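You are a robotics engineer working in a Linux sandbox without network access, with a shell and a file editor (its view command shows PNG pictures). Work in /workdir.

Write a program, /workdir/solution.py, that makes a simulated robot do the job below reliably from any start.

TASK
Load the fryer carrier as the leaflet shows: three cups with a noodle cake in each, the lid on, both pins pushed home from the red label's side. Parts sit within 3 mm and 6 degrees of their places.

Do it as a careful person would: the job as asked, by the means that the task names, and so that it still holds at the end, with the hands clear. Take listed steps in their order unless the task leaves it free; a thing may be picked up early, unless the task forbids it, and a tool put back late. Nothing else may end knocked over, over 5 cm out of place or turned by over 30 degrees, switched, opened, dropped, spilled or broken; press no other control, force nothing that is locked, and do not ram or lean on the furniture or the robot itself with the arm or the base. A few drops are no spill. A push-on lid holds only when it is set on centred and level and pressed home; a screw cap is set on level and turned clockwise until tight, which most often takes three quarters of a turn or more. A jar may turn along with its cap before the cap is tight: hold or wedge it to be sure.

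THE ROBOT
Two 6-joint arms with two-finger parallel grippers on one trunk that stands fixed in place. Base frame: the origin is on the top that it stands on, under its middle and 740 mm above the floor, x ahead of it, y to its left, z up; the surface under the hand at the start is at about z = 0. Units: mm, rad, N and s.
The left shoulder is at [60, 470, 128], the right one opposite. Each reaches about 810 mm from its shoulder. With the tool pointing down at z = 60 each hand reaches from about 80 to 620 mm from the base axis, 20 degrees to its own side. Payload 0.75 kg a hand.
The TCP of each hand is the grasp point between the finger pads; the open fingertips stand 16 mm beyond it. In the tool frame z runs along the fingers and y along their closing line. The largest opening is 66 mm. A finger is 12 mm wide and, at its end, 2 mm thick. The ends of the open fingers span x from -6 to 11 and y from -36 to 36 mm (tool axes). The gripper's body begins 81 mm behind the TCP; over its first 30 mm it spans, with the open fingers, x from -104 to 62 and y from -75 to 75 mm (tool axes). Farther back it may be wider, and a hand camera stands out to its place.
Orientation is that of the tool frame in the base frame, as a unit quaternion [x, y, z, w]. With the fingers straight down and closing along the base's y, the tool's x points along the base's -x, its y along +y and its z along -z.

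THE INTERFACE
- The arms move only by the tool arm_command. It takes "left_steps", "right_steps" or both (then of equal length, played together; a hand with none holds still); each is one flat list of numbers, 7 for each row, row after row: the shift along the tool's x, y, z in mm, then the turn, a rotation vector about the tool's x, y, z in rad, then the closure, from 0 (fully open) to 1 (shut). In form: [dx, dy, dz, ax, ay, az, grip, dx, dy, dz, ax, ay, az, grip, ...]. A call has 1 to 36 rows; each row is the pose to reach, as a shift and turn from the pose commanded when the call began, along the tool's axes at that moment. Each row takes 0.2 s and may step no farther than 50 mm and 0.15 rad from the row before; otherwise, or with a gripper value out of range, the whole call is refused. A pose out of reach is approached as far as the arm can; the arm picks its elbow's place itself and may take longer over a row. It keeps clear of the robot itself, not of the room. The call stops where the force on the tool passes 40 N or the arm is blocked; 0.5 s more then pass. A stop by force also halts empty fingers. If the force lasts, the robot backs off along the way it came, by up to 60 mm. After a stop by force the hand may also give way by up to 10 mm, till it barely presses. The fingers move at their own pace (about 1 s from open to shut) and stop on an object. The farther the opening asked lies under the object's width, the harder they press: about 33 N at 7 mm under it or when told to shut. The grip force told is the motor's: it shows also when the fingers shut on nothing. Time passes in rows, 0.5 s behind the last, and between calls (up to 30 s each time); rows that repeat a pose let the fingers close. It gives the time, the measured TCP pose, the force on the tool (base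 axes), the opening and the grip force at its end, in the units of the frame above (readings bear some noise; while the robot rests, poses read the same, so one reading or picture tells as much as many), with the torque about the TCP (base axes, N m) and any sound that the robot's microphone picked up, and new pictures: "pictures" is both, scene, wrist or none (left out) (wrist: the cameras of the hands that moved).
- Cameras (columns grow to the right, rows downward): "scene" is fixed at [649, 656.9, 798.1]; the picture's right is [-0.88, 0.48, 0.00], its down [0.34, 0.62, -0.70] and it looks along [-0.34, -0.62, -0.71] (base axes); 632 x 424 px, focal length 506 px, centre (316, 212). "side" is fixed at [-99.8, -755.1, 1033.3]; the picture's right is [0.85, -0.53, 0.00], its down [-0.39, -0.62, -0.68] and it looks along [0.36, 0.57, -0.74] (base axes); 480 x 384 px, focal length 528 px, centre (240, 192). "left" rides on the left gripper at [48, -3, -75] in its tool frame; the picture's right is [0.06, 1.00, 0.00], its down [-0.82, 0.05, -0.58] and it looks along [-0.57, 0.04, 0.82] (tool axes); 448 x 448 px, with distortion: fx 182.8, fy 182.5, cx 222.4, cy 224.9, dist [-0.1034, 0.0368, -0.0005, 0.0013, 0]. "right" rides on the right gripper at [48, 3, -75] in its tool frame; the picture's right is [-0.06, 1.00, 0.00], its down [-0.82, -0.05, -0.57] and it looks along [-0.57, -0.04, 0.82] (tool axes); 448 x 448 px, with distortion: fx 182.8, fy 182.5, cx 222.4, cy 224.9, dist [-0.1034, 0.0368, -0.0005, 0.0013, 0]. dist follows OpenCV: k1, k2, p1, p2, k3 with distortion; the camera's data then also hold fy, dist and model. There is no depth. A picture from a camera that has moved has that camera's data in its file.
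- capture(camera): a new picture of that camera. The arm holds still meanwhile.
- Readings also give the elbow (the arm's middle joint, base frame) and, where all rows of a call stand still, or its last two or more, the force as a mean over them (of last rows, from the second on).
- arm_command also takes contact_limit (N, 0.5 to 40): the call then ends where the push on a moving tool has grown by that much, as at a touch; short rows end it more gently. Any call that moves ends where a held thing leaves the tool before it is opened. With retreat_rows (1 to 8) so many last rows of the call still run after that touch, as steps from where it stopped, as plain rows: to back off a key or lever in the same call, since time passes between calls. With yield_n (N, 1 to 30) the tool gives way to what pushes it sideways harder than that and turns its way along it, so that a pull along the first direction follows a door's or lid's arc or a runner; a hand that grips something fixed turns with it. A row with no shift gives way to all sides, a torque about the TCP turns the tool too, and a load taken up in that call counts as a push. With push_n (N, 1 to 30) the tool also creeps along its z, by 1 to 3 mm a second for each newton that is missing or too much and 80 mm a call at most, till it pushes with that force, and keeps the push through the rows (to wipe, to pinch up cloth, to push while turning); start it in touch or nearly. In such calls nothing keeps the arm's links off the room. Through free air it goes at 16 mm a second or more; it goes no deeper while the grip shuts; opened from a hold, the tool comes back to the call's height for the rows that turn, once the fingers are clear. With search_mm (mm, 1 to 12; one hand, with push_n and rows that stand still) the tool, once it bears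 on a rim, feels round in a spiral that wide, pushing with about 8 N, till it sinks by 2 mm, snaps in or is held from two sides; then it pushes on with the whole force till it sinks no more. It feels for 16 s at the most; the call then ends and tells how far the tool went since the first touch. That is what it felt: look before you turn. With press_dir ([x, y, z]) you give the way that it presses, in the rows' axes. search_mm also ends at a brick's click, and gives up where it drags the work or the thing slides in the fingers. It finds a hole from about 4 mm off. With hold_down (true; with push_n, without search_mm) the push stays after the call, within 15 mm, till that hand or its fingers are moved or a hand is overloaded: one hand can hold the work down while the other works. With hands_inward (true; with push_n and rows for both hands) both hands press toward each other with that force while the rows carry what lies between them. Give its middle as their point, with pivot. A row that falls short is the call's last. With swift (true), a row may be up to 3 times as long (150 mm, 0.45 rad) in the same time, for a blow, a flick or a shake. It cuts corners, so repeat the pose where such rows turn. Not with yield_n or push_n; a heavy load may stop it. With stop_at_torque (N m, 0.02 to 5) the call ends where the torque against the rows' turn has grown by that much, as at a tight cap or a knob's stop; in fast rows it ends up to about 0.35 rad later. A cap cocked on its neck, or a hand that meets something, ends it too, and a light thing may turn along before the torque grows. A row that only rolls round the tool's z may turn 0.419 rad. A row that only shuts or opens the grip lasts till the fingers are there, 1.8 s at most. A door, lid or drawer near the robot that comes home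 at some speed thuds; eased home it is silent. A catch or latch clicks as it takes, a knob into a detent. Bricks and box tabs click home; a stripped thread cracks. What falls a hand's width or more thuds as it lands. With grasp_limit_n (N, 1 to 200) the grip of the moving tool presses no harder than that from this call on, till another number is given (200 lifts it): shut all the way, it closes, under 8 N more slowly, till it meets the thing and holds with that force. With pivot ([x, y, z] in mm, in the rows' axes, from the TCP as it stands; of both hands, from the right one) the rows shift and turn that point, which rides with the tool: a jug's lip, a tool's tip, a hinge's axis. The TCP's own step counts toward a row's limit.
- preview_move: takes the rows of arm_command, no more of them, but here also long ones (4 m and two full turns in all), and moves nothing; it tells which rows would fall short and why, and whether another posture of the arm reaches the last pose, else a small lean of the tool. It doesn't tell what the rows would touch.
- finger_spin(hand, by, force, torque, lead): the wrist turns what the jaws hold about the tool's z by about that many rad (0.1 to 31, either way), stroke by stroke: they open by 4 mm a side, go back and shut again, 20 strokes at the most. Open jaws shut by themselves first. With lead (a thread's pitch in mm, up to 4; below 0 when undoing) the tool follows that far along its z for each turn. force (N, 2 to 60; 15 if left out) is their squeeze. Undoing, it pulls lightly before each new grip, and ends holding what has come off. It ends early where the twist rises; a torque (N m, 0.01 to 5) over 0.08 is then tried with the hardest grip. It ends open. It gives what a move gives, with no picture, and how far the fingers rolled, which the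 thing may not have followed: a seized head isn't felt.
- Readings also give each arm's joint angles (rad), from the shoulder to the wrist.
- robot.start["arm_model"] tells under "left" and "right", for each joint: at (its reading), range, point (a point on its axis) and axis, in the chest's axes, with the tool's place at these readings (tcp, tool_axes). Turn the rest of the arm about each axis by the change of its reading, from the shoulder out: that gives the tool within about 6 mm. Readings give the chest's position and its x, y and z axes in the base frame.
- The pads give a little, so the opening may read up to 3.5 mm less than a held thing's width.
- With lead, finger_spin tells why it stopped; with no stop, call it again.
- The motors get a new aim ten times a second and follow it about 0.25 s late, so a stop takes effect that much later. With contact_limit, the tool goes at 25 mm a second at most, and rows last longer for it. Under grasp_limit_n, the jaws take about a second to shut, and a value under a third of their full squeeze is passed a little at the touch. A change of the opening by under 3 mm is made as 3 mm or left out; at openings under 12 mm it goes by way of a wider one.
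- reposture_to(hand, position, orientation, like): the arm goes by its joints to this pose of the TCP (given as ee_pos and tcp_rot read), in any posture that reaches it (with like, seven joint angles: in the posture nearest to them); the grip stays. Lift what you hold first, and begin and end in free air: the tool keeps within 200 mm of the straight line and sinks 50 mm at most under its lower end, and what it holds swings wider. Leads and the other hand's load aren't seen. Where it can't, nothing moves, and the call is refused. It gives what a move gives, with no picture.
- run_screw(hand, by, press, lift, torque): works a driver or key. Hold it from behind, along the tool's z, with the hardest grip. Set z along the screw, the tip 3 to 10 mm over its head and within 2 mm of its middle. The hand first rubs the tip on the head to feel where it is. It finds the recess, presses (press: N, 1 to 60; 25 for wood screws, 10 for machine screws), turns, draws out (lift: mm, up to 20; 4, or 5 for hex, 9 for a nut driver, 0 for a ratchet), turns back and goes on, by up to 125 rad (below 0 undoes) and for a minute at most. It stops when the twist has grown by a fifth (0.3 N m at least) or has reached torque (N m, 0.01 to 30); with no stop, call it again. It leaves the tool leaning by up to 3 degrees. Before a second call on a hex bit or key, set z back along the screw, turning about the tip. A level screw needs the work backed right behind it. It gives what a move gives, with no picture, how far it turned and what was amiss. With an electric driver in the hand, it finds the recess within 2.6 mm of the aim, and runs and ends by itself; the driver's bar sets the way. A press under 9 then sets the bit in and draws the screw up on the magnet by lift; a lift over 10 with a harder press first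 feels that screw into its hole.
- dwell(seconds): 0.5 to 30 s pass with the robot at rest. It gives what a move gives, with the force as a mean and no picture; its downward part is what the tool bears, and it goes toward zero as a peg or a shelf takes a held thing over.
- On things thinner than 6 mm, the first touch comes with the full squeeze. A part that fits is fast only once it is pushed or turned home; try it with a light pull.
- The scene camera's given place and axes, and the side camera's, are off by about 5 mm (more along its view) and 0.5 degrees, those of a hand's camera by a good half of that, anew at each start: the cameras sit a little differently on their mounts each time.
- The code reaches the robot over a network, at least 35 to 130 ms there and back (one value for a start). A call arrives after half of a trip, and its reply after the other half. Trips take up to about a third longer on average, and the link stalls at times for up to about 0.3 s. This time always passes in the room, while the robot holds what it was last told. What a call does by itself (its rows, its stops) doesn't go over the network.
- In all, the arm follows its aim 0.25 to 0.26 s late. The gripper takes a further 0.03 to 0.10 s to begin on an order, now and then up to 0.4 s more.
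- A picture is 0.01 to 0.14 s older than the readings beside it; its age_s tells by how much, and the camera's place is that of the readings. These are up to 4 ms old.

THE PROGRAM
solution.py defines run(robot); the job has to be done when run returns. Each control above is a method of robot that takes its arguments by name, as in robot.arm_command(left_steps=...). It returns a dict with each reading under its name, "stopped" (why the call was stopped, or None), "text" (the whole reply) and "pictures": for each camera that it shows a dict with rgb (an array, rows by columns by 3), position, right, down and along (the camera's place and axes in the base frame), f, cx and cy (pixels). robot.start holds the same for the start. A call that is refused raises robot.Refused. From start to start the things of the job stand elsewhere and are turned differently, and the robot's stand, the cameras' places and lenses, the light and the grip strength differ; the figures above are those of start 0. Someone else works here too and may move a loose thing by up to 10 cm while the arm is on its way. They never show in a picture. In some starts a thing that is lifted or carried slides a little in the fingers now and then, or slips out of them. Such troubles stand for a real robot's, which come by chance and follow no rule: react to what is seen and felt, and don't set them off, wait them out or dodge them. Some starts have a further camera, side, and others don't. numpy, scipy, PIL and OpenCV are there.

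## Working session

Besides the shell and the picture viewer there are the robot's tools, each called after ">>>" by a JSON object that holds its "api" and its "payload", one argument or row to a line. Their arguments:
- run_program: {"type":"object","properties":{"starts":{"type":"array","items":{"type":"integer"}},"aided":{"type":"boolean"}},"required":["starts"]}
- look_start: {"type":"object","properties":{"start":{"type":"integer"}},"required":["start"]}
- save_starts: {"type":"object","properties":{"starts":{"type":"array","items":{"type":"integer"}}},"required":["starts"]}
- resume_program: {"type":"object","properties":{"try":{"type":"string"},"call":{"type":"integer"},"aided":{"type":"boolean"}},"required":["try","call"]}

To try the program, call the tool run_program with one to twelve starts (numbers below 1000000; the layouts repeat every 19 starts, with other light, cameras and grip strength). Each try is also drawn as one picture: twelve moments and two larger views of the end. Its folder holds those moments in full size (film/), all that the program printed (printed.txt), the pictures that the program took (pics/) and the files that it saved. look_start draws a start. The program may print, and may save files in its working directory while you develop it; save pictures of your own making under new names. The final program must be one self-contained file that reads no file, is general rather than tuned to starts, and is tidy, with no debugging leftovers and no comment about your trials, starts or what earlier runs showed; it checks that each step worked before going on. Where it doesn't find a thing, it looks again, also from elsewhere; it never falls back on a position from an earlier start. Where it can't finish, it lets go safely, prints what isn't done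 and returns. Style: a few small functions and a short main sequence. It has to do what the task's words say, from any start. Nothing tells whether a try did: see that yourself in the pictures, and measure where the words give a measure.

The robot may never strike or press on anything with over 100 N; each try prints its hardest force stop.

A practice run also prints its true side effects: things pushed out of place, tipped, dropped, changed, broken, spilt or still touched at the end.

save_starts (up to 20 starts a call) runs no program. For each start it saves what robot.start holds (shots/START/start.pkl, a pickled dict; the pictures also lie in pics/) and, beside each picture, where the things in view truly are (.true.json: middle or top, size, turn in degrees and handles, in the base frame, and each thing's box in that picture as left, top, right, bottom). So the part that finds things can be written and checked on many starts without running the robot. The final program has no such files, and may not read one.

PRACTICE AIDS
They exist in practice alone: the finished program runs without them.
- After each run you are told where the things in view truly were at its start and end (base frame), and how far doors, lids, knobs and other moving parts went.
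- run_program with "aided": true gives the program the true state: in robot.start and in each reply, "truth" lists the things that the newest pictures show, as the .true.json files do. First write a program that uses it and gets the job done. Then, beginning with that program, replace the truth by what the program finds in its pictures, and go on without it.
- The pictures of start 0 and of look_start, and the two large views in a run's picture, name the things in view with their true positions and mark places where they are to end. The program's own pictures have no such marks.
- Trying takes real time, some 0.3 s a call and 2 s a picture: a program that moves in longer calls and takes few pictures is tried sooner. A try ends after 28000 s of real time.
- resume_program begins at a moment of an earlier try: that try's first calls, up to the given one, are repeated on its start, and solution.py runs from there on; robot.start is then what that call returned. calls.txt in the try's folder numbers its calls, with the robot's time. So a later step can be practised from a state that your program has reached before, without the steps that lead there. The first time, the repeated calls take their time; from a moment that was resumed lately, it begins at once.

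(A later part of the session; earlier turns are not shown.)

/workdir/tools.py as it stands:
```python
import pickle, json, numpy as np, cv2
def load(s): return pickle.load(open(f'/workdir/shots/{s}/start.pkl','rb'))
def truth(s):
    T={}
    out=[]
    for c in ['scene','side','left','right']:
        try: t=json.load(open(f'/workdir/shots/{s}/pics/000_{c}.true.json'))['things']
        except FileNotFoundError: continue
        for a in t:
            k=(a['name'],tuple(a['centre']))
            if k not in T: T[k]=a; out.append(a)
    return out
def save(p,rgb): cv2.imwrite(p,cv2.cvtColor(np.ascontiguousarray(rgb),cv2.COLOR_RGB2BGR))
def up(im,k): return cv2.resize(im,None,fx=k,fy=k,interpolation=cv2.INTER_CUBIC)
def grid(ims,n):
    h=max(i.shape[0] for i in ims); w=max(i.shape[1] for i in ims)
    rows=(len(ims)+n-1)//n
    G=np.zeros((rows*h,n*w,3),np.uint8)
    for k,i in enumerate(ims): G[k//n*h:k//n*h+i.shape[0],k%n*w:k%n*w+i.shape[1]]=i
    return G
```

```bash
cd /workdir && cat src/p7_moves.py
```

```text
# ---------------------------------------------------------------- choosing grasps

# Height and heading of the pinch on the part, the least and the most gap of fingers that hold it, the openings
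# asked for around it and on it, the force limit, and the height over its seat at which the part is lined up.
Grasp = collections.namedtuple("Grasp", "height heading least most opening closing force entry")
GRASPS = {CUP: Grasp(33, 0, 49, 60, OPEN, 0, 22, 20), CAKE: Grasp(27, 0, 35, 42.8, OPEN, 41, 7.9, 46),
          LID: Grasp(17, np.pi / 2, 10, 21, 40, 0, 200, 31), PIN: Grasp(1.5, 0, 12, 23, 31, 0, 200, 0)}
PINCH, TIPS = frame((2.5, 0, 10)), frame(FINGER[1] * (1, 0, 1))
PITCHES = (0.05, 0.25, 0.45, 0.62, 0.78, 0.9)
# A way to have a part at its goal, and a plan to pick a part up for that way.
Way = collections.namedtuple("Way", "cost arm grip spot tilt roll brace", defaults=(None, 0, 0, None))
Plan = collections.namedtuple("Plan", "cost way thing grip")


def grip_on(kind, pitch, reverse=False):
    """The tool's pose in the part's frame."""
    return hand_down((0, 0, GRASPS[kind].height), GRASPS[kind].heading + np.pi * reverse, pitch) @ inv(PINCH)


def cramp(arm, pose, hull):
    """How much the hand crowds the foot and the shoulder of its own arm."""
    foot = distance_to(hull, drum(108, 0, 98, *arm.shoulder[:2])).min()
    shoulder = norm((carry(pose, [(0, 50, -100), (0, -50, -100)]) - arm.shoulder)[:, :2], axis=1).min()
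    return max(10 - foot, 0) / 3 + max(148 - shoulder, 0) / 2


def effort(cell, arm, pose, gap, ignore=(), lean=False):
    """How awkward a pose of the hand is; infinite where it can't be taken. With lean it may be tilted to reach."""
    stretch = arm.stretch(pose)
    joints = arm.solve(pose) if 150 < stretch < STRETCH + (70 if lean else -5) and pose[2, 2] < -0.5 else None
    if joints is None or joints[4] < 0.2 or arm.solve(raised(pose, CRUISE - pose[2, 3]), joints) is None:
        return np.inf
    hull = arm.hull(joints, gap)
    room = min(cell.clearance(hull, ignore), carry(pose, HAND_BODY)[:, 2].min())
    if room < 1:
        return np.inf
    reach = max(stretch - 520, 0) / 30 + max(stretch - STRETCH, 0) / 4
    wrist = abs(joints[3]) + 4 * max(0.6 - joints[4], 0) + (joints[5] / 2.7) ** 6
    doubt = sum(2 * np.exp(-norm(joints - posture) ** 2 / 0.25) for posture in arm.troubled)
    return 10 / room + cramp(arm, pose, hull) + reach + wrist + doubt + np.arccos(-pose[2, 2])


def best_turn(cell, arm, thing, pose, grip, lean=False):
    """The easiest way to have the part at a pose with this grip: its effort, and the part's turn about its axis."""
    turns = [flat(0, 0, 0, 2 * np.pi * k / thing.kind.turns) for k in range(thing.kind.turns)]
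    if lean and thing.kind is PIN:
        rolls = np.arange(1, 8) * np.pi / 4 if thing.tilt else (-0.2, -0.1, 0.1, 0.2)
        turns += [frame(turn=(roll, 0, 0)) for roll in rolls]
    gap, skew = GRASPS[thing.kind].opening, 0 if thing.tilt else 25
    return cheapest((effort(cell, arm, pose @ turn @ grip, gap, [thing], lean) + skew * abs(turn[2, 1]), turn)
                    for turn in turns)


def holds_on(cell, kind, pitches=PITCHES):
    """Each arm with each grip that it may take on a part."""
    pitches = (-0.45, -0.25) * (kind is PIN) + tuple(pitches)
    return [(arm, grip_on(kind, pitch, reverse)) for arm in cell.arms for pitch in pitches
            for reverse in {False, kind is PIN}]


def ways_to(cell, thing, spot, holds, tilt=0):
    pose = spot @ thing.kind.resting(tilt)
    ways = [Way(best_turn(cell, arm, thing, pose, grip)[0], arm, grip, spot, tilt) for arm, grip in holds]
    return [way for way in ways if way.cost < np.inf]


def plan_pick(cell, thing, pose, ways):
    best = Plan(np.inf, None, thing, None)
    for way in sorted(ways, key=lambda way: way.cost):
        if way.cost < best.cost:
            cost, turn = best_turn(cell, way.arm, thing, pose, way.grip, lean=True)
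            best = cheapest([best, Plan(way.cost + cost, way, thing, turn @ way.grip)])
    return best


def free_spots(cell, thing):
    """Bare places for the part, first those that both arms reach best."""
    places = sorted(itertools.product(range(70, 500, 30), range(-300, 301, 30)),
                    key=lambda place: max(norm(place - arm.shoulder[:2]) for arm in cell.arms))
    for place, yaw in itertools.product(places, thing.kind.yaws(0, np.pi / 4)):
        if cell.room_for(thing.kind, flat(*place, 0, yaw), [thing]) > 25:
            yield flat(*place, 0, yaw)


def plan_relay(cell, things, ways):
    """The pick that brings a part to a spot from which it can go one of the ways; its cost is that of both moves."""
    options, kind = [], things[0].kind
    for spot in itertools.islice(free_spots(cell, things[0]), 400):
        onward = plan_pick(cell, things[0], spot @ kind.resting(), ways).cost
        if onward < np.inf:
            there = ways_to(cell, things[0], spot, holds_on(cell, kind))
            plan = cheapest(plan_pick(cell, thing, thing.pose(), there) for thing in things)
            options.append(plan._replace(cost=plan.cost + onward))
        if len(options) >= 16:
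            break
    return cheapest(options)


def plan_turn(cell, thing):
    """The pick that sets a tipped part upright or, where there is none, lays it so that there is."""
    holds = holds_on(cell, thing.kind, np.outer((1, -1), (0.62, 0.72, 0.85, 0.95, LYING, 2.2, 2.5)).ravel())
    spots = list(itertools.islice(free_spots(cell, thing), 0, 40, 10))
    upright, lying = [way for spot in spots for way in ways_to(cell, thing, spot, holds)], []
    plan = plan_pick(cell, thing, thing.pose(), upright)
    for spot, yaw in itertools.product(spots if plan.cost > 8 else (), thing.kind.yaws(LYING, np.pi / 3)):
        spot = spot @ flat(0, 0, 0, yaw)
        onward = plan_pick(cell, thing, spot @ thing.kind.resting(LYING), upright).cost
        if onward < 8:
            lying += [way._replace(cost=way.cost + onward) for way in ways_to(cell, thing, spot, holds, LYING)]
    return cheapest([plan, plan_pick(cell, thing, thing.pose(), lying)])


# ---------------------------------------------------------------- handling

def yellow_share(view, thing, height=CAKE_HEIGHT, radius=12):
    """How yellow the view is along a ring round a thing's upright."""
    ring = carry(inv(view.camera()) @ thing.pose(), circle(np.array((0, 0, height)), radius)[:, :3])
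    shown = view.shows(ring)
    return view.colour("yellow")[view.cells(ring[shown])].mean() if shown.mean() > 0.5 else 0


def is_holding(arm, view):
    """The gap tells, but not of a cake: the fingers are not shut on it, which would crush it."""
    if arm.load.kind is CAKE:
        return yellow_share(view, arm.load) > 0.5
    return GRASPS[arm.load.kind].least < arm.gap < GRASPS[arm.load.kind].most


def check_load(cell, arm, view, play=(0.4, 0.4, 0.4), sliding=3):
    """Measure how the part sits in the fingers: as grasped or slid down, unless a turn fits clearly better."""
    thing, guess, fits = arm.load, arm.pose() @ arm.grasped, []
    pinch, down = inv(arm.grasped) @ PINCH, np.r_[guess[2, :3], 0, 0, 0]
    for margin, cov in ((0, moved_spread(pinch, spread(play, (1, 0.7, 1))) + sliding ** 2 * np.outer(down, down)),
                        (0.12, moved_spread(pinch, spread((7, 0.4, 7), (1, 15, 1))))):
        pose, fit = cell.measure(view, thing, guess, cov)
        if (not margin) if fit.mostly_hidden else fit:
            fits.append((margin - fit.score, margin, inv(arm.pose()) @ pose))
    if not fits or not is_holding(arm, view):
        raise Setback(f"the {thing.kind.name} has slipped")
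    _, turned, thing.seat = cheapest(fits)
    if turned or not sliding:
        arm.grasped = thing.seat


def look(cell, arm, thing, shift=4, degrees=2):
    """Check the hand's load and the place of a thing on the table in a new picture."""
    view = cell.capture(arm)
    if arm.load:
        check_load(cell, arm, view)
    fit = cell.observe(view, thing, shift, degrees) if shown_length(view, thing) > 5 else Fit(None)
    if not (fit or fit.mostly_hidden or cell.observe(view, thing, 12, 8)):
        thing.lose()
        raise Setback(f"the {thing.kind.name} is not where it was")
    return view


def lower(arm, pose, within=1.5):
    """Go down to a pose without overshooting it; False if the hand is held up."""
    if arm.pose()[2, 3] > pose[2, 3] + 12:
        arm.slide(raised(pose, 7), 6)
    for _ in range(4):
        arm.slide(pose, 4)
        if not within < arm.pose()[2, 3] - pose[2, 3] < 10:
            break
    return arm.pose()[2, 3] <= pose[2, 3] + within


def pick(cell, plan):
    arm, thing, grasp = plan.way.arm, plan.thing, GRASPS[plan.thing.kind]
    over = carry(thing.pose(), thing.kind.points)[:, 2].max() - (thing.pose() @ plan.grip @ PINCH)[2, 3] + 18
    cell.go_above(arm, thing.pose() @ plan.grip)
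    arm.set_fingers(grasp.opening)
    planned = thing.pose()
    look(cell, arm, thing, 6, 4)
    arm.slide(raised(thing.pose() @ plan.grip, over + 15), 20)
    look(cell, arm, thing)
    pose = thing.pose() @ plan.grip
    moved = norm((thing.pose() - planned)[:3, 3])
    if moved > 15 or moved > 3 and effort(cell, arm, pose, arm.gap, [thing], True) == np.inf:
        raise Setback(f"the {thing.kind.name} needs another grasp")
    arm.settle(raised(pose, over), (1.5, 1.5, 4))
    if not lower(arm, pose, 2):
        raise Setback(f"the hand doesn't get down to the {thing.kind.name}")
    arm.settle(pose, (2, 2, 2), 3)
    arm.set_fingers(grasp.closing, grasp.force)
    if not grasp.least < arm.gap < grasp.most:
        raise Setback(f"the {thing.kind.name} was missed")
    arm.load, arm.grasped = thing, twist(step_of(inv(arm.pose()) @ pose) * (1, 0, 1, 0, 1, 0)) @ inv(plan.way.grip)
    thing.attach(arm, arm.grasped)
    arm.setbacks = 0
    check_load(cell, arm, cell.capture(arm), (1.5, 0.4, 1), 0)
    arm.rise(pose[2, 3] + 40, 8)


def feel_in(arm, pose):
    """Go down to a pose just inside an opening, circling where the part is held up on the rim."""
    for radius in (2, 3.5):
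        arm.slide(pose, 3)
        if arm.pose()[2, 3] > pose[2, 3] + 3.5:
            arm.wiggle(radius)
        if arm.pose()[2, 3] <= pose[2, 3] + 3.5:
            return True
    return False


def let_go(arm):
    grasp = GRASPS[arm.load.kind]
    arm.set_fingers(grasp.opening)
    if grasp.most + 7 < arm.gap < grasp.opening - 5:
        arm.set_fingers(arm.gap - 3)
    arm.load = None
    arm.rise(arm.pose()[2, 3] + 65)


def put_down(cell, arm, spot, tilt=0):
    thing, pose = arm.load, spot @ arm.load.kind.resting(tilt)
    pose = pose @ best_turn(cell, arm, thing, pose, inv(thing.seat))[1]
    cell.go_above(arm, pose @ inv(thing.seat))
    arm.slide(raised(pose @ inv(thing.seat), 30), 15)
    with contextlib.suppress(Setback):
        check_load(cell, arm, cell.capture(arm))
    lower(arm, raised(pose @ inv(thing.seat), -0.5))
    thing.put(spot, 4, 3, tilt)
    let_go(arm)


def move(cell, plan):
    if not plan.way:
        raise Setback(f"no way to move the {plan.thing.kind.name}")
    pick(cell, plan)
    put_down(cell, plan.way.arm, plan.way.spot, plan.way.tilt)


def empty_hand(cell, arm):
    """Set the arm's load down on the nearest bare place."""
    if arm.load:
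        spots = sorted(free_spots(cell, arm.load), key=lambda spot: norm((spot - arm.pose())[:2, 3]))
        for tilt, spot in itertools.product((0, LYING), spots):
            if cheapest(ways_to(cell, arm.load, spot, [(arm, inv(arm.load.seat))], tilt))[0] < 5:
                return put_down(cell, arm, spot, tilt)
        raise Setback(f"no room to set the {arm.load.kind.name} down")


def stand_up(cell, thing):
    """Turn a part that fell until it is seen to be the right way up."""
    for _ in range(4):
        if thing.dropped:
            examine(cell, thing)
        if not thing.found:
            break
        if not thing.tilt:
            thing.dropped = False
            return
        move(cell, plan_turn(cell, thing))
    raise Setback(f"the {thing.kind.name} is not the right way up")


def fetch(cell, kind, ways_for):
    """Get a part into a hand, held for one of the ways that ways_for(holds) gives; returns that way."""
    for arm in cell.arms:
        if arm.load and arm.load.kind is kind and not arm.load.dropped and arm.setbacks < 2:
            if ways := ways_for([(arm, inv(arm.load.seat))]):
                return cheapest(ways)
        empty_hand(cell, arm)
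    loose = cell.loose(kind)
    for thing in loose:
        stand_up(cell, thing)
    ways = ways_for(holds_on(cell, kind))
    if not loose or not ways:
        raise Setback(f"the {kind.name}'s place is out of reach" if loose else f"no {kind.name} is found")
    plan = cheapest(plan_pick(cell, thing, thing.pose(), ways) for thing in loose)
    if plan.cost > cheapest(ways).cost + 4 and (relay := plan_relay(cell, loose, ways))[0] + 1.5 < plan.cost:
        move(cell, relay)
        plan = plan_pick(cell, relay.thing, relay.thing.pose(), ways)
    if not plan.way:
        raise Setback(f"no way to reach the {kind.name}")
    pick(cell, plan)
    return plan.way
```

```bash
cd /workdir && cat src/p8_job.py
```

```text
# ---------------------------------------------------------------- the steps of the job

MIDDLE = (280, 0)
SHIFTS = [35 * np.array((np.cos(angle), np.sin(angle), 0)) for angle in np.arange(8) * np.pi / 4]


def pin_seat(y, depth=SHANK, roll=0):
    return frame((depth - 8 - PIN_TIP, y, HOLE), (roll, 0, 0))


def depth_of(seat):
    return seat[0, 3] + 8 + PIN_TIP


def seated(cell, kind, y):
    return next((thing for thing in cell.known(kind)
                 if thing.holder is cell.carrier and abs(thing.seat[1, 3] - y) < 20), None)


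def is_in_place(cell, view, thing):
    """Whether the view shows a part at its seat; of a pin, it is noted how deep it is in."""
    if thing.kind is CAKE:
        return yellow_share(view, thing) > 0.5
    if thing.kind is PIN:
        pose, fit = cell.measure(view, thing, thing.pose(), spread((8, 1, 1), (12, 2, 2)))
        if fit:
            thing.seat[0, 3] = (inv(cell.carrier.pose()) @ pose)[0, 3]
        return fit and yellow_share(view, thing, 0, 5) > 0.6
    pose, fit = cell.measure(view, thing, thing.pose(), spread(1.5, 1.5))
    off = step_of(inv(thing.pose()) @ pose)
    return fit and norm(off[:2]) < 5 and abs(off[2]) < 7 and norm(off[3:5]) < 0.1


def sits_at(cell, arm, thing, seat):
    """The view that shows a part at its seat in the carrier, or None. An arm that is given looks at once."""
    thing.attach(cell.carrier, seat)
    at_once, arm = [None] * bool(arm), arm or cell.nearest_arm(thing.pose())
    for _ in itertools.chain(at_once, visit(cell, arm, thing)):
        if is_in_place(cell, view := look(cell, arm, cell.carrier), thing):
            return view
    thing.lose()
    return None


def easiest(cell, pose, grips, gap, ignore=()):
    """Of some grips on a thing at this pose, the one that an arm takes best: its effort, the arm and the grip."""
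    return cheapest((effort(cell, arm, pose @ grip, gap, ignore), arm, grip) for arm in cell.arms for grip in grips)


def approach(cell, arm, thing, grip, opening):
    """Bring the fingers close over a grip on a thing; returns where that grip is then seen to be."""
    cell.go_above(arm, thing.pose() @ grip)
    arm.set_fingers(opening)
    look(cell, arm, thing)
    arm.slide(raised(thing.pose() @ grip, 30), 15)
    look(cell, arm, thing)
    arm.settle(raised(thing.pose() @ grip, 20), (1, 1, 2))
    return thing.pose() @ grip


def close_on(cell, arm, thing, grip, opening, closing=0, force=200):
    """Bring the open fingers down to a grip on a thing, and close them."""
    pose = approach(cell, arm, thing, grip, opening)
    lower(arm, raised(pose, 1), 1.5)
    arm.settle(pose, (1.5, 1.5, 0.9), 5)
    arm.set_fingers(closing, force)
    arm.send([np.zeros(6)] * 3)
    thing.loosen(4, 2)


def draw(cell, arm, thing, grip, shift):
    """Slide a thing along the table."""
    close_on(cell, arm, thing, grip, 40)
    arm.slide(frame(shift) @ arm.pose(), 4)
    thing.put(frame(shift) @ thing.spot(), 6, 4)
    arm.set_fingers(40)
    arm.rise(arm.pose()[2, 3] + 65)
    look(cell, arm, thing)


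def coax_in(cell, cake, view):
    """While a cake is seen caught on its cup's rim, centre it between the fingers from one side after another."""
    headings = [0, np.pi / 2, np.pi / 4, 3 * np.pi / 4]
    while yellow_share(view, cake, RIM - CAKE_SEAT, 27) > 0.16:
        if not headings:
            raise Setback("the cake is caught on the rim")
        over_rim = flat(0, cake.seat[1, 3], RIM + 10, headings.pop())
        grips = [over_rim @ hand_down((0, 0, 0), heading + aside, pitch) @ inv(PINCH)
                 for heading in (0, np.pi) for aside in (0, -0.3, 0.3) for pitch in PITCHES]
        cost, arm, grip = easiest(cell, cell.carrier.pose(), grips, OPEN)
        if cost < np.inf:
            close_on(cell, arm, cell.carrier, grip, OPEN, 46, GRASPS[CAKE].force)
            arm.set_fingers(OPEN)
            arm.rise(arm.pose()[2, 3] + 65)
            view = look(cell, arm, cell.carrier)
    return view


def off_centre(cell, view, cup):
    """Where the cake lies in the cup's frame, from matching a bright disc to what the rim leaves to be seen."""
    local = inv(view.camera()) @ cell.measure(view, cup, cup.pose(), spread(1, 0.2))[0]
    eye, grid = inv(local)[:3, 3], np.mgrid[-30:30.1:0.5, -30:30.1:0.5, 38:39][..., 0].T
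    bright = view.colour("yellow") * view.lab(view.gains)[..., 0] ** 2
    top = cv2.remap(bright, np.float32(view.project(carry(local, grid))), None, cv2.INTER_CUBIC)
    at_rim = grid + (eye - grid) * (CUP_HEIGHT - grid[..., 2:]) / (eye - grid)[..., 2:]
    shown, radius = norm(at_rim[..., :2], axis=2) < 24.7, norm(grid[..., :2], axis=2)
    slopes = zip(np.gradient(cv2.GaussianBlur(top, (0, 0), 1.4)), np.gradient(np.tanh((22.25 - radius) / 0.7)))
    match = sum(cv2.filter2D(seen * shown, -1, disc) for seen, disc in slopes)
    return grid[radius < 3.3][match[radius < 3.3].argmax()] * (1, 1, 0)


def drag_cake(cell, cake, cup, offset):
    """Draw a cake to its cup's middle with a light touch on its top; returns a new view of it."""
    grips = [hand_down(carry(cake.seat, (0, 0, CAKE_HEIGHT - 2.5)) + offset, heading, pitch) @ inv(TIPS)
             for heading in np.arange(12) * np.pi / 6 for pitch in PITCHES]
    cost, arm, grip = easiest(cell, cell.carrier.pose(), grips, 20, [cup, cake])
    if cost == np.inf:
        raise Setback("the cake's top is out of reach")
    pose = approach(cell, arm, cell.carrier, grip, 20)
    lower(arm, raised(pose, 5), 1)
    arm.slide(pose, 1.5)
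    arm.slide(frame(-1.3 * cell.carrier.pose()[:3, :3] @ offset) @ arm.pose(), 0.7)
    arm.rise(pose[2, 3] + 75, 8)
    arm.set_fingers(OPEN)
    return look(cell, arm, cell.carrier)


def centre_cake(cell, y, view):
    """The fingers don't fit into the cup, so a cake falls the last bit and may land on the rim or by the wall."""
    cake, cup = seated(cell, CAKE, y), seated(cell, CUP, y)
    view = coax_in(cell, cake, view)
    for allowed in (1.7, 1.7, 2, 2, 2.4, 2.4):
        offset = cup.seat[:3, :3] @ off_centre(cell, view, cup)
        if norm(offset) < allowed:
            return
        view = drag_cake(cell, cake, cup, offset)
    print("Not done: centring a cake in its cup")


def bring(cell, kind, seat):
    """Bring a cup, a cake or the lid to its seat and let go of it; returns the arm and the part."""
    lowest = cell.carrier.pose() @ raised(seat, 25 * (kind is CAKE))
    arm = fetch(cell, kind, functools.partial(ways_to, cell, Thing(Belief(), kind), lowest)).arm
    thing, entry = arm.load, GRASPS[kind].entry
    turn = best_turn(cell, arm, thing, lowest, inv(thing.seat))[1]

    def goal(above=0, aside=0):
        return cell.carrier.pose() @ flat(aside, 0, above) @ seat @ turn @ inv(thing.seat)

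    cell.go_above(arm, goal(0, -70 * (kind is LID)))
    look(cell, arm, cell.carrier)
    if kind is LID:  # It hides the carrier once it is over it.
        arm.slide(goal(max(entry + 10, arm.pose()[2, 3] - goal()[2, 3] - 15)), 15)
        arm.slide(goal(entry + 10), 15)
        check_load(cell, arm, cell.capture(arm))
    else:
        arm.slide(goal(entry + 10), 15)
        look(cell, arm, cell.carrier)
    arm.settle(goal(entry), (0.8, 0.8, 2.5), 10)
    cell.carrier.loosen(1, 0.5)
    if kind is CAKE:
        release = goal(RIM + 5 - carry(goal(), hand_points(42))[:, 2].min())
        arrived = lower(arm, release, 3) and arm.settle(release, (1.2, 1.2, 2), 5)
        arrived = arrived or norm(gap_between(release, arm.pose())[:3]) < 3
    else:
        if all(feel_in(arm, goal(above)) for above in range(entry - 13, 0, -11)):
            lower(arm, goal(-1), 3)
        check_load(cell, arm, cell.capture(arm))
        arrived = (inv(cell.carrier.pose()) @ thing.pose())[2, 3] < seat[2, 3] + 4
    if not arrived:
        raise Setback(f"the {kind.name} doesn't go in")
    thing.attach(cell.carrier, seat @ turn)
    let_go(arm)
    return arm, thing


def set_in(cell, kind, y, height):
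    """Fill a seat, unless a part that got away already sits in it."""
    seat = flat(0, y, height)
    stray = seated(cell, kind, y) or next(iter(cell.missing(kind)), None)
    view = stray and sits_at(cell, None, stray, seat)
    view = view or sits_at(cell, *bring(cell, kind, seat), seat)
    if not view:
        raise Setback(f"the {kind.name} doesn't sit in its place")
    if kind is CAKE:
        centre_cake(cell, y, view)


def braces(cell, arm, y):
    """Ways to press the shut fingers on the lid, the nearer to the post the better: cost, pose and hull."""
    options = []
    points = [(0, along, RIM + (31 if abs(along) < 28 else 4)) for along in (-75, -42, -15, 15, 42, 75)]
    for point, heading, pitch in itertools.product(points, np.arange(12) * np.pi / 6, (0.2, 0.45, 0.65, 0.85)):
        grip = hand_down(point, heading, pitch) @ inv(TIPS)
        cost = effort(cell, arm, cell.carrier.pose() @ raised(grip, 8), 0) + ((point[1] - y) / 68) ** 2
        if cost < np.inf and (joints := arm.solve(cell.carrier.pose() @ grip)) is not None:
            options.append((cost, grip, arm.hull(joints, 0)))
    return sorted(options, key=lambda option: option[0])


def ways_to_post(cell, y, holds):
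    """Ways to feed a pin into the post while the other hand holds the carrier down."""
    ways, braces_of, gap = [], functools.cache(lambda arm: braces(cell, arm, y)), GRASPS[PIN].opening
    for (arm, grip), roll in itertools.product(holds, (0, -0.25, 0.25)):
        poses = [cell.carrier.pose() @ raised(pin_seat(y, depth, roll), up) @ grip
                 for depth, up in ((20, 0), (-12, 0), (-12, 70))]
        cost = max(effort(cell, arm, pose, gap, cell.known(PIN)) for pose in poses)
        cost += 6 * abs(roll) + 3 * (grip[0, 0] > 0)
        if cost < np.inf:
            hull, best = np.vstack([arm.hull(arm.solve(pose), gap) for pose in poses]), (np.inf,)
            for more, hold, other_hull in braces_of(cell.other(arm)):
                room = room_between(hull, other_hull) if more < best[0] else 0
                best = cheapest([best, (more + 10 / room if room > 1 else np.inf, hold)])
            ways += [Way(cost + best[0], arm, grip, roll=roll, brace=best[1])] if best[0] < np.inf else []
    return ways


def brace(cell, arm, grip):
    """Hold the carrier down with the shut fingers on the lid, pressing a little inward so that they don't creep out."""
    cell.go_above(arm, cell.carrier.pose() @ grip)
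    look(cell, arm, cell.carrier)
    arm.set_fingers(0, 10)
    pose = cell.carrier.pose() @ grip
    arm.slide(raised(pose, 45), 15)
    arm.settle(raised(pose, 35), (3, 3, 5))
    arm.bracing = True
    lower(arm, pose, 2)
    press = carry(flat(0, 0, 0, arm.bearing(pose[:3, 3])), (-0.33, 0, -0.94)) @ arm.pose()[:3, :3]
    arm.send([np.zeros(6)] * 10, push_n=25, hold_down=True, press_dir=press.tolist())
    cell.carrier.loosen(6, 1.5)


def unbrace(arm):
    if arm.bracing:
        arm.bracing = False
        arm.rise(CRUISE - 10)
        arm.set_fingers(OPEN)


def touch_hole(arm, goal):
    """Bring the pin's tip to the mouth of its hole; where it drifts on the last bit, allow for that and try again."""
    tip, aside = carry(arm.load.seat, (PIN_TIP, 0, 0)), np.zeros(3)
    for _ in range(4):
        arm.settle(goal(-2.5), (1.2, 1.2, 0.8), 6, tip)
        arm.slide(frame(aside) @ goal(0.3), 3)
        miss, along = carry(goal(0), tip) - carry(arm.pose(), tip), arm.load.pose()[:3, 0]
        miss -= miss @ along * along
        if norm(miss) < 1.1:
            break
        aside += 0.5 * miss


def feed_pin(cell, arm, y, roll, lift):
    """Push the pin at its hole for as long as it advances, giving way up and down; returns how deep it got.

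    Its tip is aimed higher by lift, and then also tilted up, as a pin that droops in the fingers needs.
    """
    seat, depths, tip = arm.load.seat, [], flat(PIN_TIP, 0)
    tilt = tip @ frame(turn=(0, -0.016 * max(lift, 0), 0)) @ inv(tip)

    def goal(depth):
        return cell.carrier.pose() @ raised(pin_seat(y, depth, roll), lift) @ tilt @ inv(seat)

    def reached():
        return depth_of(inv(cell.carrier.pose()) @ arm.pose() @ seat)

    touch_hole(arm, goal)
    while True:
        for _ in range(2):
            arm.slide(goal(reached() + 3), 3)
        upward = cell.reply[arm.side + "_force"][2]
        lift += 0.3 * (np.clip(upward, -9, 9) - np.clip(upward, -4, 4))
        look(cell, arm, cell.carrier)
        depths.append(reached())
        if norm(step_of(inv(seat) @ arm.load.seat)[3:]) > 0.25:
            raise Setback("the pin has turned in the fingers")
        missed = len(depths) > 1 and depths[-1] < 1.5
        if missed or depths[-1] > 18 or len(depths) > 3 and depths[-1] < depths[-4] + 2.5:
            return depths[-1]


def look_across(cell, arm):
    """Measure with the other hand's camera whether the held pin droops, which its own camera tells badly."""
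    view, pin = cell.capture(cell.other(arm)), arm.load
    if shown_length(view, pin) > 40 and cell.observe(view, cell.carrier, 1, 0.5):
        pose, fit = cell.measure(view, pin, pin.pose(), spread((1.5, 0.4, 2.5), (2, 5, 0.5)))
        if fit and 0.025 < (pin.pose() - pose)[2, 0] < 0.15:
            pin.seat = inv(arm.pose()) @ pose


def draw_back(cell, arm):
    depth = depth_of(inv(cell.carrier.pose()) @ arm.pose() @ arm.grasped)
    arm.settle(flat(*cell.carrier.pose()[:2, 0] * -max(1.5 * depth + 9, 1)) @ arm.pose(), 2.5, 5)


def insert_pin(cell, arm, y, roll):
    """Put the pin so far into its post that the gripper can span its head and the post."""
    def before_hole(distance):
        return cell.carrier.pose() @ pin_seat(y, -distance, roll) @ inv(arm.load.seat)

    cell.go_above(arm, before_hole(12))
    look(cell, arm, cell.carrier)
    arm.slide(raised(before_hole(12), 12), 15)
    arm.slide(before_hole(9), 3)
    braced = cell.other(arm).pose()
    for lift in (0, 2, -2, 4, 1, -4, 6):
        look(cell, arm, cell.carrier)
        look_across(cell, arm)
        try:
            depth = feed_pin(cell, arm, y, roll, lift)
        except Setback:
            draw_back(cell, arm)
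            raise
        if depth > 15:
            arm.load.attach(cell.carrier, pin_seat(y, depth, roll))
            return let_go(arm)
        draw_back(cell, arm)
        if cell.other(arm).pose()[2, 3] < braced[2, 3] - 10:
            raise Setback("the hand that holds the carrier down has slid off")
    raise Setback("the pin doesn't go in")


def pull_pin(cell, pin, y):
    """Take out a pin that is not far enough in to be squeezed home, and lay it down."""
    ways = ways_to_post(cell, y, holds_on(cell, PIN))
    if not ways:
        raise Setback("a pin is out of reach")
    way = cheapest(ways)
    brace(cell, cell.other(way.arm), way.brace)
    close_on(cell, way.arm, cell.carrier, pin_seat(y, depth_of(pin.seat), way.roll) @ way.grip, GRASPS[PIN].opening)
    way.arm.load, way.arm.grasped = pin, inv(way.grip)
    pin.attach(way.arm, way.arm.grasped)
    draw_back(cell, way.arm)
    cell.park(way.arm)
    unbrace(cell.other(way.arm))
    empty_hand(cell, way.arm)


def end_grips(skew=0):
    """Grips that close along a pin, with the fingertips just over its shank."""
    return [frame(turn=(roll, 0, 0)) @ frame(turn=(0, skew, 0)) @ hand_down((0, 0, 3), heading) @ frame((-3.5, 0, -16))
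            for roll in np.linspace(-0.75, 0.75, 11) for heading in (-np.pi / 2, np.pi / 2)]


def plan_squeeze(cell, y, depth):
    """The arm and its grip on the carrier with one finger on the pin's head and one behind the post."""
    middle = flat(8 - (16 + PIN_HEAD + PIN_TIP - depth) / 2, y, HOLE)
    return easiest(cell, cell.carrier.pose(), [middle @ grip for grip in end_grips(-0.11)], OPEN, cell.known(PIN))


def squeeze_pin(cell, pin, y):
    """Push the pin home; the fingers' gap and a picture tell that it is."""
    cost, arm, grip = plan_squeeze(cell, y, depth_of(pin.seat))
    if cost == np.inf:
        raise Setback("a pin is out of reach")
    close_on(cell, arm, cell.carrier, grip, OPEN)
    gap = arm.gap
    arm.set_fingers(min(gap + 12, OPEN))
    arm.rise(arm.pose()[2, 3] + 45, 8)
    if not (sits_at(cell, arm, pin, pin_seat(y)) and 38 < gap < 41.5 and depth_of(pin.seat) > SHANK - 2):
        raise Setback("the pin is not home")


def pin_effort(cell, posts, shift):
    """How awkward the worst of these posts, or of the loose pins, would be with the carrier shifted."""
    cell.belief.state[cell.carrier.slot] += shift
    pose, cost, holds = cell.carrier.pose(), np.inf, holds_on(cell, PIN)
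    if not any(shift) or cell.room_for(CARRIER, pose, [cell.carrier]) > 8:
        costs = [plan_pick(cell, pin, pin.pose(), [Way(0, *hold) for hold in holds]).cost for pin in cell.loose(PIN)]
        for y in posts:
            feeding = 0 if seated(cell, PIN, y) else cheapest(ways_to_post(cell, y, holds))[0]
            costs.append(feeding + plan_squeeze(cell, y, 20)[0])
        cost = min(max(costs), 100 + norm(pose[:2, 3] - MIDDLE))
    cell.belief.state[cell.carrier.slot] -= shift
    return cost


def ease_carrier(cell, posts):
    """Where a post can't be worked on well, draw the carrier a little way by the lid's knob."""
    cost, lid = pin_effort(cell, posts, np.zeros(3)), seated(cell, LID, 0)
    if cost < (100 if cell.carrier_drawn else 15):
        return
    eased, shift = cheapest((pin_effort(cell, posts, shift), shift) for shift in SHIFTS)
    if eased + 2 < cost:
        ways = ways_to(cell, lid, raised(frame(shift) @ lid.pose(), 10), holds_on(cell, LID))
        plan = plan_pick(cell, lid, lid.pose(), ways)
        if not plan.way:
            raise Setback("the carrier can't be drawn nearer")
        draw(cell, plan.way.arm, cell.carrier, lid.seat @ plan.grip, shift)
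        cell.carrier_drawn = True


def ease_pin(cell, pin):
    """Where the fingers have no room beside a loose pin, draw it into the open by the ends of its head."""
    pose, ways = pin.pose(), [Way(0, *hold) for hold in holds_on(cell, PIN)]
    cost, room, options = plan_pick(cell, pin, pose, ways).cost, min(cell.room_for(PIN, pose, [pin]), 5), []
    for shift in SHIFTS * bool(cost > 20):
        if all(cell.room_for(PIN, frame(share * shift) @ pose, [pin]) > room for share in (0.3, 0.6, 1)):
            drawing, arm, grip = easiest(cell, pose, end_grips(), 40, [pin])
            drawing = max(drawing, effort(cell, arm, frame(shift) @ pose @ grip, 40, [pin]))
            options.append((drawing + plan_pick(cell, pin, frame(shift) @ pose, ways).cost, arm, pin, grip, shift))
    if cheapest(options)[0] < cost:
        draw(cell, *cheapest(options)[1:])


def lock(cell, y):
    for arm in cell.arms:
        empty_hand(cell, arm)
    if cell.missing(PIN) and not seated(cell, PIN, y):
        sits_at(cell, None, cell.missing(PIN)[0], pin_seat(y, 24))
    if seated(cell, PIN, y) and depth_of(seated(cell, PIN, y).seat) < 14:
        pull_pin(cell, seated(cell, PIN, y), y)
    for pin in cell.loose(PIN):
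        stand_up(cell, pin)
        ease_pin(cell, pin)
    ease_carrier(cell, [post for post in POSTS if post >= y])
    if not seated(cell, PIN, y):
        way = fetch(cell, PIN, functools.partial(ways_to_post, cell, y))
        brace(cell, cell.other(way.arm), way.brace)
        insert_pin(cell, way.arm, y, way.roll)
        cell.park(way.arm)
        unbrace(cell.other(way.arm))
    squeeze_pin(cell, seated(cell, PIN, y), y)


def get_ready(cell):
    """Find everything, and calibrate both arms on the carrier."""
    for thing in cell.things:
        thing.lose()
    views = search(cell, [], (CARRIER,))
    identify(cell, views, (LEAFLET,))
    for arm in cell.arms:
        calibrate(cell, arm)
    identify(cell, views, (LEAFLET, DISH))
    search(cell, views, PARTS)


def clear_hand(cell, arm):
    """Lift the hand clear, letting go of anything but a load that it holds well."""
    unbrace(arm)
    for height, wider in ((0, 15), (CRUISE + 40, OPEN)):
        arm.rise(height)
        if arm.load and not is_holding(arm, cell.capture(arm)):
            arm.load.lose(dropped=True)
            arm.load = None
        if not arm.load and arm.gap < OPEN - 5:
            arm.set_fingers(min(arm.gap + wider, OPEN))


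def recover(cell):
    """Get the hands clear and look for whatever has been lost."""
    cell.moved_last.troubled.append(cell.moved_last.joints)
    for arm in sorted(cell.arms, key=lambda arm: arm.bracing):
        arm.setbacks += 1
        clear_hand(cell, arm)
    search(cell, [cell.capture(arm) for arm in cell.arms], PARTS)


def withdraw(cell):
    for arm in cell.arms:
        empty_hand(cell, arm)
        cell.park(arm)


def works(cell, step, *arguments):
    try:
        step(cell, *arguments)
    except (Setback, cell.robot.Refused, np.linalg.LinAlgError) as trouble:
        print("Setback:", trouble)
        return False
    return True


def attempt(cell, step, *arguments):
    """Try a step until it works, recovering in between; False if it never does."""
    for _ in range(7):
        if works(cell, step, *arguments):
            return True
        if not any(works(cell, recover) for _ in range(3)):
            break
    return False


def run(robot):
    cell = Cell(robot)
    for arm in cell.arms:
        find_fingers(cell, arm, View(robot.start["pictures"][arm.side], arm))
    steps = [("finding the parts", get_ready),
             *[(f"cup {k}", set_in, CUP, y, FLOOR) for k, y in enumerate(WELLS, 1)],
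             *[(f"cake {k}", set_in, CAKE, y, CAKE_SEAT) for k, y in enumerate(WELLS, 1)],
             ("lid", set_in, LID, 0, RIM),
             *[(f"pin {k}", lock, y) for k, y in enumerate(POSTS, 1)]]
    while steps and attempt(cell, *steps[0][1:]):
        print("Done:", steps.pop(0)[0])
    if steps:
        print("Not done:", ", ".join(step[0] for step in steps))
    attempt(cell, withdraw)
```

```bash
cd /workdir && cat tr.py | head -40; cat rv.py; cat lg.sh; sed -n 195,203p runs/061_start178/calls.txt | cut -c1-300; ls runs/061_start178
```

```text
import sys,pickle,numpy as np
R=pickle.load(open(f'/workdir/runs/{sys.argv[1]}/rec.pkl','rb')); a,b=int(sys.argv[2]),int(sys.argv[3]); w=sys.argv[4]; last=None
for k in range(a,b+1):
    n,x,r=R[k]
    if n=='arm_command':
        s='left' if 'left_steps' in x else 'right'
        if len(sys.argv)>5: print(k,s[0],len(x[s+'_steps'])//7,r['time_s'],r[s+'_ee_pos'],r[s+'_finger_gap'],r[s+'_force'],(r['stopped'] or '')[:60],[l for l in r['text'].split('\n') if 'sound' in l or 'thud' in l])
    elif r.get('truth'):
        o=' '.join('(%d,%d,%d|%d,%d)'%(*t['centre'],t['yaw'],t['tilt']) for t in r['truth'] if w in t['name'])
        if o!=last and o: print(k,'   ',o); last=o
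import sys,pickle,numpy as np,cv2
from tools import *
def rec(run): return pickle.load(open(f'/workdir/runs/{run}/rec.pkl','rb'))
if __name__=='__main__':
    R=rec(sys.argv[1]); ims=[]
    for k in sys.argv[2:]:
        n,a,r=R[int(k)]
        for c,p in r['pictures'].items():
            im=p['rgb'].copy()
            if c in('left','right'): im=up(im[90:340,80:370],1.6)
            cv2.putText(im,f'{k} {c}',(4,16),0,.5,(255,255,0),1); ims.append(im)
    save('v/r.png',grid(ims,3))
#!/bin/bash
# lg.sh RUN FROM TO : log lines between two call numbers
awk -v a=$2 -v b=$3 '{ if (match($0,/\[[0-9]+\]/)) c=substr($0,RSTART+1,RLENGTH-2)+0; if (c>=a && c<=b) print }' runs/$1/log.txt | cut -c1-${4:-200}
195 436.1 s capture
196 440.6 s arm_command
197 440.7 s capture
198 443.9 s arm_command
199 444.0 s capture
200 458.0 s arm_command
201 459.4 s arm_command
202 459.6 s capture
203 459.7 s capture
calls.txt
film
film.png
log.txt
moves.pkl
ov
pics
printed.txt
rec.pkl
solution.py
```

```bash
cd /workdir && cat dev.py; grep -n "200\]\|\[199\]\|\[201\]\|\[202\]" runs/061_start178/log.txt | cut -c1-250 | tail -30
```

```text
# ---- development aids
import pickle, time as _time, builtins, sys, os, inspect
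REC=[]; OVER=[0]; QUIET=[False]; MOVES=[]; CAMS={}; TRUTH=[None]; CELL=[None]
LOG=open('log.txt','w'); T0=_time.process_time()
def print(*a,**k):
    if not QUIET[0]: builtins.print(*a,**k,file=LOG,flush=True)
    if a and str(a[0]).startswith(('Setback','Not done','CRASH')): builtins.print('[%d]'%(len(REC)-1),*[str(x)[:150] for x in a])
    if a and str(a[0]).startswith('Done') and not QUIET[0]: builtins.print('   call',len(REC)-1,'cpu %.0f'%(_time.process_time()-T0),tr(),file=LOG,flush=True)
def tr(): return ' '.join('%s(%d,%d,%d|%d,%d)'%(t['name'][-4:].strip(),*t['centre'],t['yaw'],t['tilt']) for t in TRUTH[0] or [] if t['centre'][2]>24 and 'leaf' not in t['name'])
class Tap:
    def __init__(s,robot):
        s.robot=robot; s.start=robot.start; s.Refused=robot.Refused; s.n=0; s.pre=[]
        if robot.start.get('time_s',1)>0.01 and os.path.exists('/workdir/resume.txt'):
            run,n=open('/workdir/resume.txt').read().split()
            s.pre=pickle.load(open(f'/workdir/runs/{run}/rec.pkl','rb'))[:int(n)+1]; s.start=s.pre[0][2]
        if os.path.exists('/workdir/restart.txt'): s.start=pickle.load(open('/workdir/shots/%s/start.pkl'%open('/workdir/restart.txt').read().strip(),'rb'))
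        REC.append(('start',{},s.start)); TRUTH[0]=s.start.get('truth')
    def __getattr__(s,name):
        f=getattr(s.robot,name)
        def call(**k):
            s.n+=1; QUIET[0]=s.n<len(s.pre)
            if QUIET[0]: assert s.pre[s.n][0]==name,('desync',s.n)
            r=s.pre[s.n][2] if QUIET[0] else f(**k); REC.append((name,k,r))
            if r.get('truth') and r.get('pictures'): TRUTH[0]=r['truth']
            x=[l[:200] for l in r['text'].split('\n') if not l.startswith(('left_','right_','chest','time','truth','left joints','right joints','pictures','stops so far','taken'))]
            if x or r['stopped']: print('   [%d]'%s.n,x or r['stopped'])
            return r
        return call
np.set_printoptions(precision=1,suppress=True,linewidth=200)
def show(e): return '%s %s'%(np.round(e[:3],1),np.round(np.degrees(e[3:]),1))
_follow=Arm.follow
def follow_logged(self,course):
    q0,p0=self.joints,self.play.copy()
    try: _follow(self,course)
    finally: MOVES.append((len(REC)-1,self.side,q0,p0,np.array(course),self.joints,self.softness(self.joints)))
Arm.follow=follow_logged
_settle=Arm.settle
def settle_logged(self,pose,*a,**k):
    n=len(REC); r=_settle(self,pose,*a,**k); print('  settle',r,len(REC)-n,show(gap_between(self.pose(),pose))); return r
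Arm.settle=settle_logged
_fing=Arm.set_fingers
def fing_logged(self,o,*a):
    _fing(self,o,*a)
    if o==0 or abs(self.gap-o)>2: print('  fingers [%d]'%(len(REC)-1),self.side,o,self.gap,self.cell.reply[self.side+'_finger_force'])
Arm.set_fingers=fing_logged
_lower=lower
def lower(arm,pose,*a):
    n=len(REC); r=_lower(arm,pose,*a); print('  lower [%d]'%(len(REC)-1),r,len(REC)-n,show(gap_between(arm.pose(),pose)),arm.cell.reply[arm.side+'_force']); return r
_feel=feel_in
def feel_in(arm,pose):
    n=len(REC); r=_feel(arm,pose); print('  feel [%d]'%(len(REC)-1),r,len(REC)-n,show(gap_between(arm.pose(),pose)),arm.cell.reply[arm.side+'_force']); return r
_feed=feed_pin
def feed_pin(cell,arm,y,roll,lift):
    r=_feed(cell,arm,y,roll,lift); print('  feed [%d]'%(len(REC)-1),lift,'%.1f'%r); return r
_across=look_across
def look_across(cell,arm):
    p=arm.load.pose(); _across(cell,arm); q=arm.load.pose(); T=[t for t in TRUTH[0] or [] if 'pin' in t['name'] and norm(t['centre']-p[:3,3])<30]
    print('  across [%d]'%(len(REC)-1),'z,slope %.1f %.1f -> %.1f %.1f'%(carry(p,(17,0,0))[2],np.degrees(p[2,0]),carry(q,(17,0,0))[2],np.degrees(q[2,0])),[(t['centre'][2],t['tilt']) for t in T])
_chk=check_load
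def check_load(cell,arm,view,*a):
    g=arm.grasped; _chk(cell,arm,view,*a); e=step_of(inv(PINCH)@arm.load.seat@inv(g)@PINCH)
    print('  load [%d]'%(len(REC)-1),arm.load.kind.name,'ref' if a else 'TURNED' if g is not arm.grasped else '',show(e))
_ys=yellow_share
def yellow_share(view,cake,*a):
    r=_ys(view,cake,*a); print('  yellow',len(a),'%.2f'%r); return r
def entry_truth(arm,tag):
    if not (arm.load and arm.load.kind in (CAKE,CUP) and TRUTH[0]): return
    cell=arm.cell; cell.robot.capture(camera=arm.side); p=carry(arm.load.pose(),(0,0,18 if arm.load.kind is CAKE else 23)); C=cell.carrier.pose()
    near=lambda w:min([t for t in TRUTH[0] if w in t['name']],key=lambda t:norm((t['centre']-p)[:2]),default=None)
    y=min(WELLS,key=lambda y:norm((carry(C,(0,y,0))-p)[:2])); me=near('noodle' if arm.load.kind is CAKE else 'cup')
    if not me or not near('fryer') or not near('cup'): return
    well=carry(truth_pose(near('fryer'))[1],(0,y,0)); tgt=np.array(near('cup')['centre']) if arm.load.kind is CAKE else well
    ty=arm.pose()[:2,1]; ty/=norm(ty); M=np.array([[-ty[1],ty[0]],ty])
    print('  ENTRY',tag,arm.load.kind.name,arm.side,'%.2f'%np.arccos(-arm.pose()[2,2]),*['%.1f'%v for v in (*M@(p-carry(C,(0,y,0)))[:2],*M@(me['centre']-tgt)[:2],*M@(tgt-well)[:2],me['centre'][2]-p[2],me['tilt'])])
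def settle_entry(self,pose,*a,**k):
    r=settle_logged(self,pose,*a,**k)
    if a[1:]==(10,): entry_truth(self,'a')
    return r
Arm.settle=settle_entry
_oc=off_centre
def off_centre(cell,view,cup):
    r=_oc(cell,view,cup); p=carry(cup.pose(),(0,0,23))
    T=[min([t for t in TRUTH[0] or [] if x in t['name']],key=lambda t:norm(t['centre']-p),default={'centre':p})['centre'] for x in ('noodle','cup')]
    print('  OFF [%d]'%(len(REC)-1),'%.1f'%norm(r),(cup.pose()[:3,:3]@r)[:2],np.subtract(*T)[:2]); return r
_pe=pin_effort
def pin_effort(cell,posts,shift):
    r=_pe(cell,posts,shift); print('  pin_effort',shift,'%.1f'%r); return r
_pick=pick
def pick(cell,plan):
    g=plan.thing.pose()@plan.grip
    print('PICK [%d]'%(len(REC)-1),plan.thing.kind.name,plan.way.arm.side,'cost %.1f'%plan.cost,g[:3,3],'pitch %.2f'%np.arccos(-g[2,2]),plan.way.arm.solve(g)); return _pick(cell,plan)
_capture=Cell.capture
def capture_logged(self,c):
    v=_capture(self,c); v.call=len(REC)-1; return v
Cell.capture=capture_logged
_fit=View.fit
def fit_logged(self,outline_at,layer,guess,cov):
    f=_fit(self,outline_at,layer,guess,cov)
    fr=sys._getframe(1); th=fr.f_locals.get('thing'); name=th.kind.name if th else '-'
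    cam=self.camera(); OVER[0]+=1; call=getattr(self,'call',0); CAMS[call]=cam
    print('  fit %d [%d] %s %s %.2f len %d moved %s at %s'%(OVER[0],call,fr.f_code.co_name[:4],name,f.score,f.length,show(gap_between(cam@f.pose,cam@guess)),np.round((cam@f.pose)[:3,3],1)))
    if QUIET[0]: return f
    im=cv2.resize(self.picture['rgb'],None,fx=2,fy=2,interpolation=cv2.INTER_CUBIC)
    o=outline_at(f.pose); X=carry(f.pose,o[:,:3])
    for u in self.project(X[self.shows(X)]): cv2.circle(im,tuple(int(v) for v in np.round(u*2+.5)),1,(255,0,255),-1)
    cv2.putText(im,'%d %s %.2f'%(OVER[0],name,f.score),(5,25),0,.8,(255,255,0),2)
    os.makedirs('ov',exist_ok=True); cv2.imwrite('ov/%03d.jpg'%OVER[0],im[:700,:,::-1] if self.arm else im[:,:,::-1],[1,80])
    return f
View.fit=fit_logged
def truth_pose(t):
    n=t['name']; c=np.array(t['centre']); a=np.radians(t['yaw'])
    if 'fryer' in n: return CARRIER,flat(c[0],c[1],0,a+np.pi/2)@flat(-74.5,0)
    if 'cup' in n: return CUP,flat(c[0],c[1],c[2]-23)
    if 'noodle' in n: return CAKE,flat(c[0],c[1],c[2]-18)
    if 'lid' in n: return LID,flat(c[0],c[1],c[2]-15.5,a+np.pi/2)
    if 'pin' in n: return PIN,flat(c[0],c[1],c[2],a+np.pi/2)@flat(-17,0)
    if 'dish' in n: return DISH,flat(c[0],c[1],0,a+np.pi/2)
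    if 'leaflet' in n: return LEAFLET,flat(c[0],c[1],0,a+np.pi/2)
    return None,None
if os.path.exists('/workdir/stub_identify'):
    def identify(cell,views,kinds=None):
        T=[t for v in views for t in REC[v.call][2].get('truth',[])]
        for t in T[::-1]:
            k,p=truth_pose(t)
            free=[x for x in cell.things if x.kind is k and not x.found]
            if k in kinds and free and p[2,3]<12 and all(norm((o.pose()-p)[:2,3])>20 for o in cell.known(k)): free[0].put(p,4,3)
_confirm=confirm
def confirm(cell,views,thing,pose):
    q=QUIET[0]; QUIET[0]=q or thing.dropped
    r=_confirm(cell,views,thing,pose); QUIET[0]=q; T=[truth_pose(t) for v in views for t in REC[v.call][2].get('truth',[])] if len(REC)>1 else []
    e=min([(norm((thing.pose()-p)[:2,3]),np.degrees(yaw_of(thing.pose()@inv(p)))) for k,p in T if k is thing.kind],default=(-1,0))
    print('CONFIRM [%d]'%(len(REC)-1),thing.kind.name,thing.found,'sure' if r else '',pose[:2,3],thing.pose()[:2,3],'%.0f'%np.degrees(yaw_of(thing.pose())),'err %.1f %.0f'%e if thing.found else '','tilt %.1f'%thing.tilt); return r
_lo=looks_open
def looks_open(*a):
    r=_lo(*a); r and print('  open',a[2]>0,'%.1f'%r); return r
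def tip(arm,tag):
    if arm.load and arm.load.kind is PIN and arm.cell.other(arm).bracing:
        P=inv(arm.cell.carrier.pose())@arm.load.pose(); t=carry(P,(PIN_TIP,0,0)); t=t-(-8,np.sign(t[1])*112,HOLE)
        if abs(t[2])<11: print('  TIP [%d]'%(len(REC)-1),tag,t,np.degrees(P[1:3,0]),arm.cell.carrier.pose()[:3,:3].T@arm.cell.reply[arm.side+'_force'])
def follow_tip(self,c): follow_logged(self,c); tip(self,sys._getframe(2).f_code.co_name[:6])
Arm.follow=follow_tip
_run=run
if os.path.exists('/workdir/restart.txt'):
    _ready=get_ready
    def get_ready(cell): cell.reply=cell.robot.dwell(seconds=.5); _ready(cell)
_cell=Cell.__init__
def cell_init(self,r): _cell(self,r); CELL[0]=self
Cell.__init__=cell_init
def run(robot):
    try: _run(Tap(robot))
    except Exception:
        import traceback; print('CRASH',traceback.format_exc().strip().split('\n')[-1]); print(traceback.format_exc())
    finally:
        import resource; print('rss',resource.getrusage(0).ru_maxrss//1024)
        pickle.dump(REC,open('rec.pkl','wb')); pickle.dump((MOVES,CAMS,CELL[0].belief.state),open('moves.pkl','wb'))
if os.path.exists('/workdir/survey_only'):
    def _run(robot):
        cell=Cell(robot)
        for arm in cell.arms: find_fingers(cell, arm, View(robot.start["pictures"][arm.side], arm))
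        get_ready(cell)
176:CONFIRM [199] cup False  [  50.2 -635.2] [  27.3 -632.8] -6  tilt 1.6
177:CONFIRM [199] cup True  [ 196. -516.] [ 116.5 -331.5] -15 err 408.0 -15 tilt 1.6
178:   [200] ['stopped in row 28 (right hand): the force on the tool passed its limit at 40 N (the readings are from after the stop); the commanded pose is now the measured one']
```

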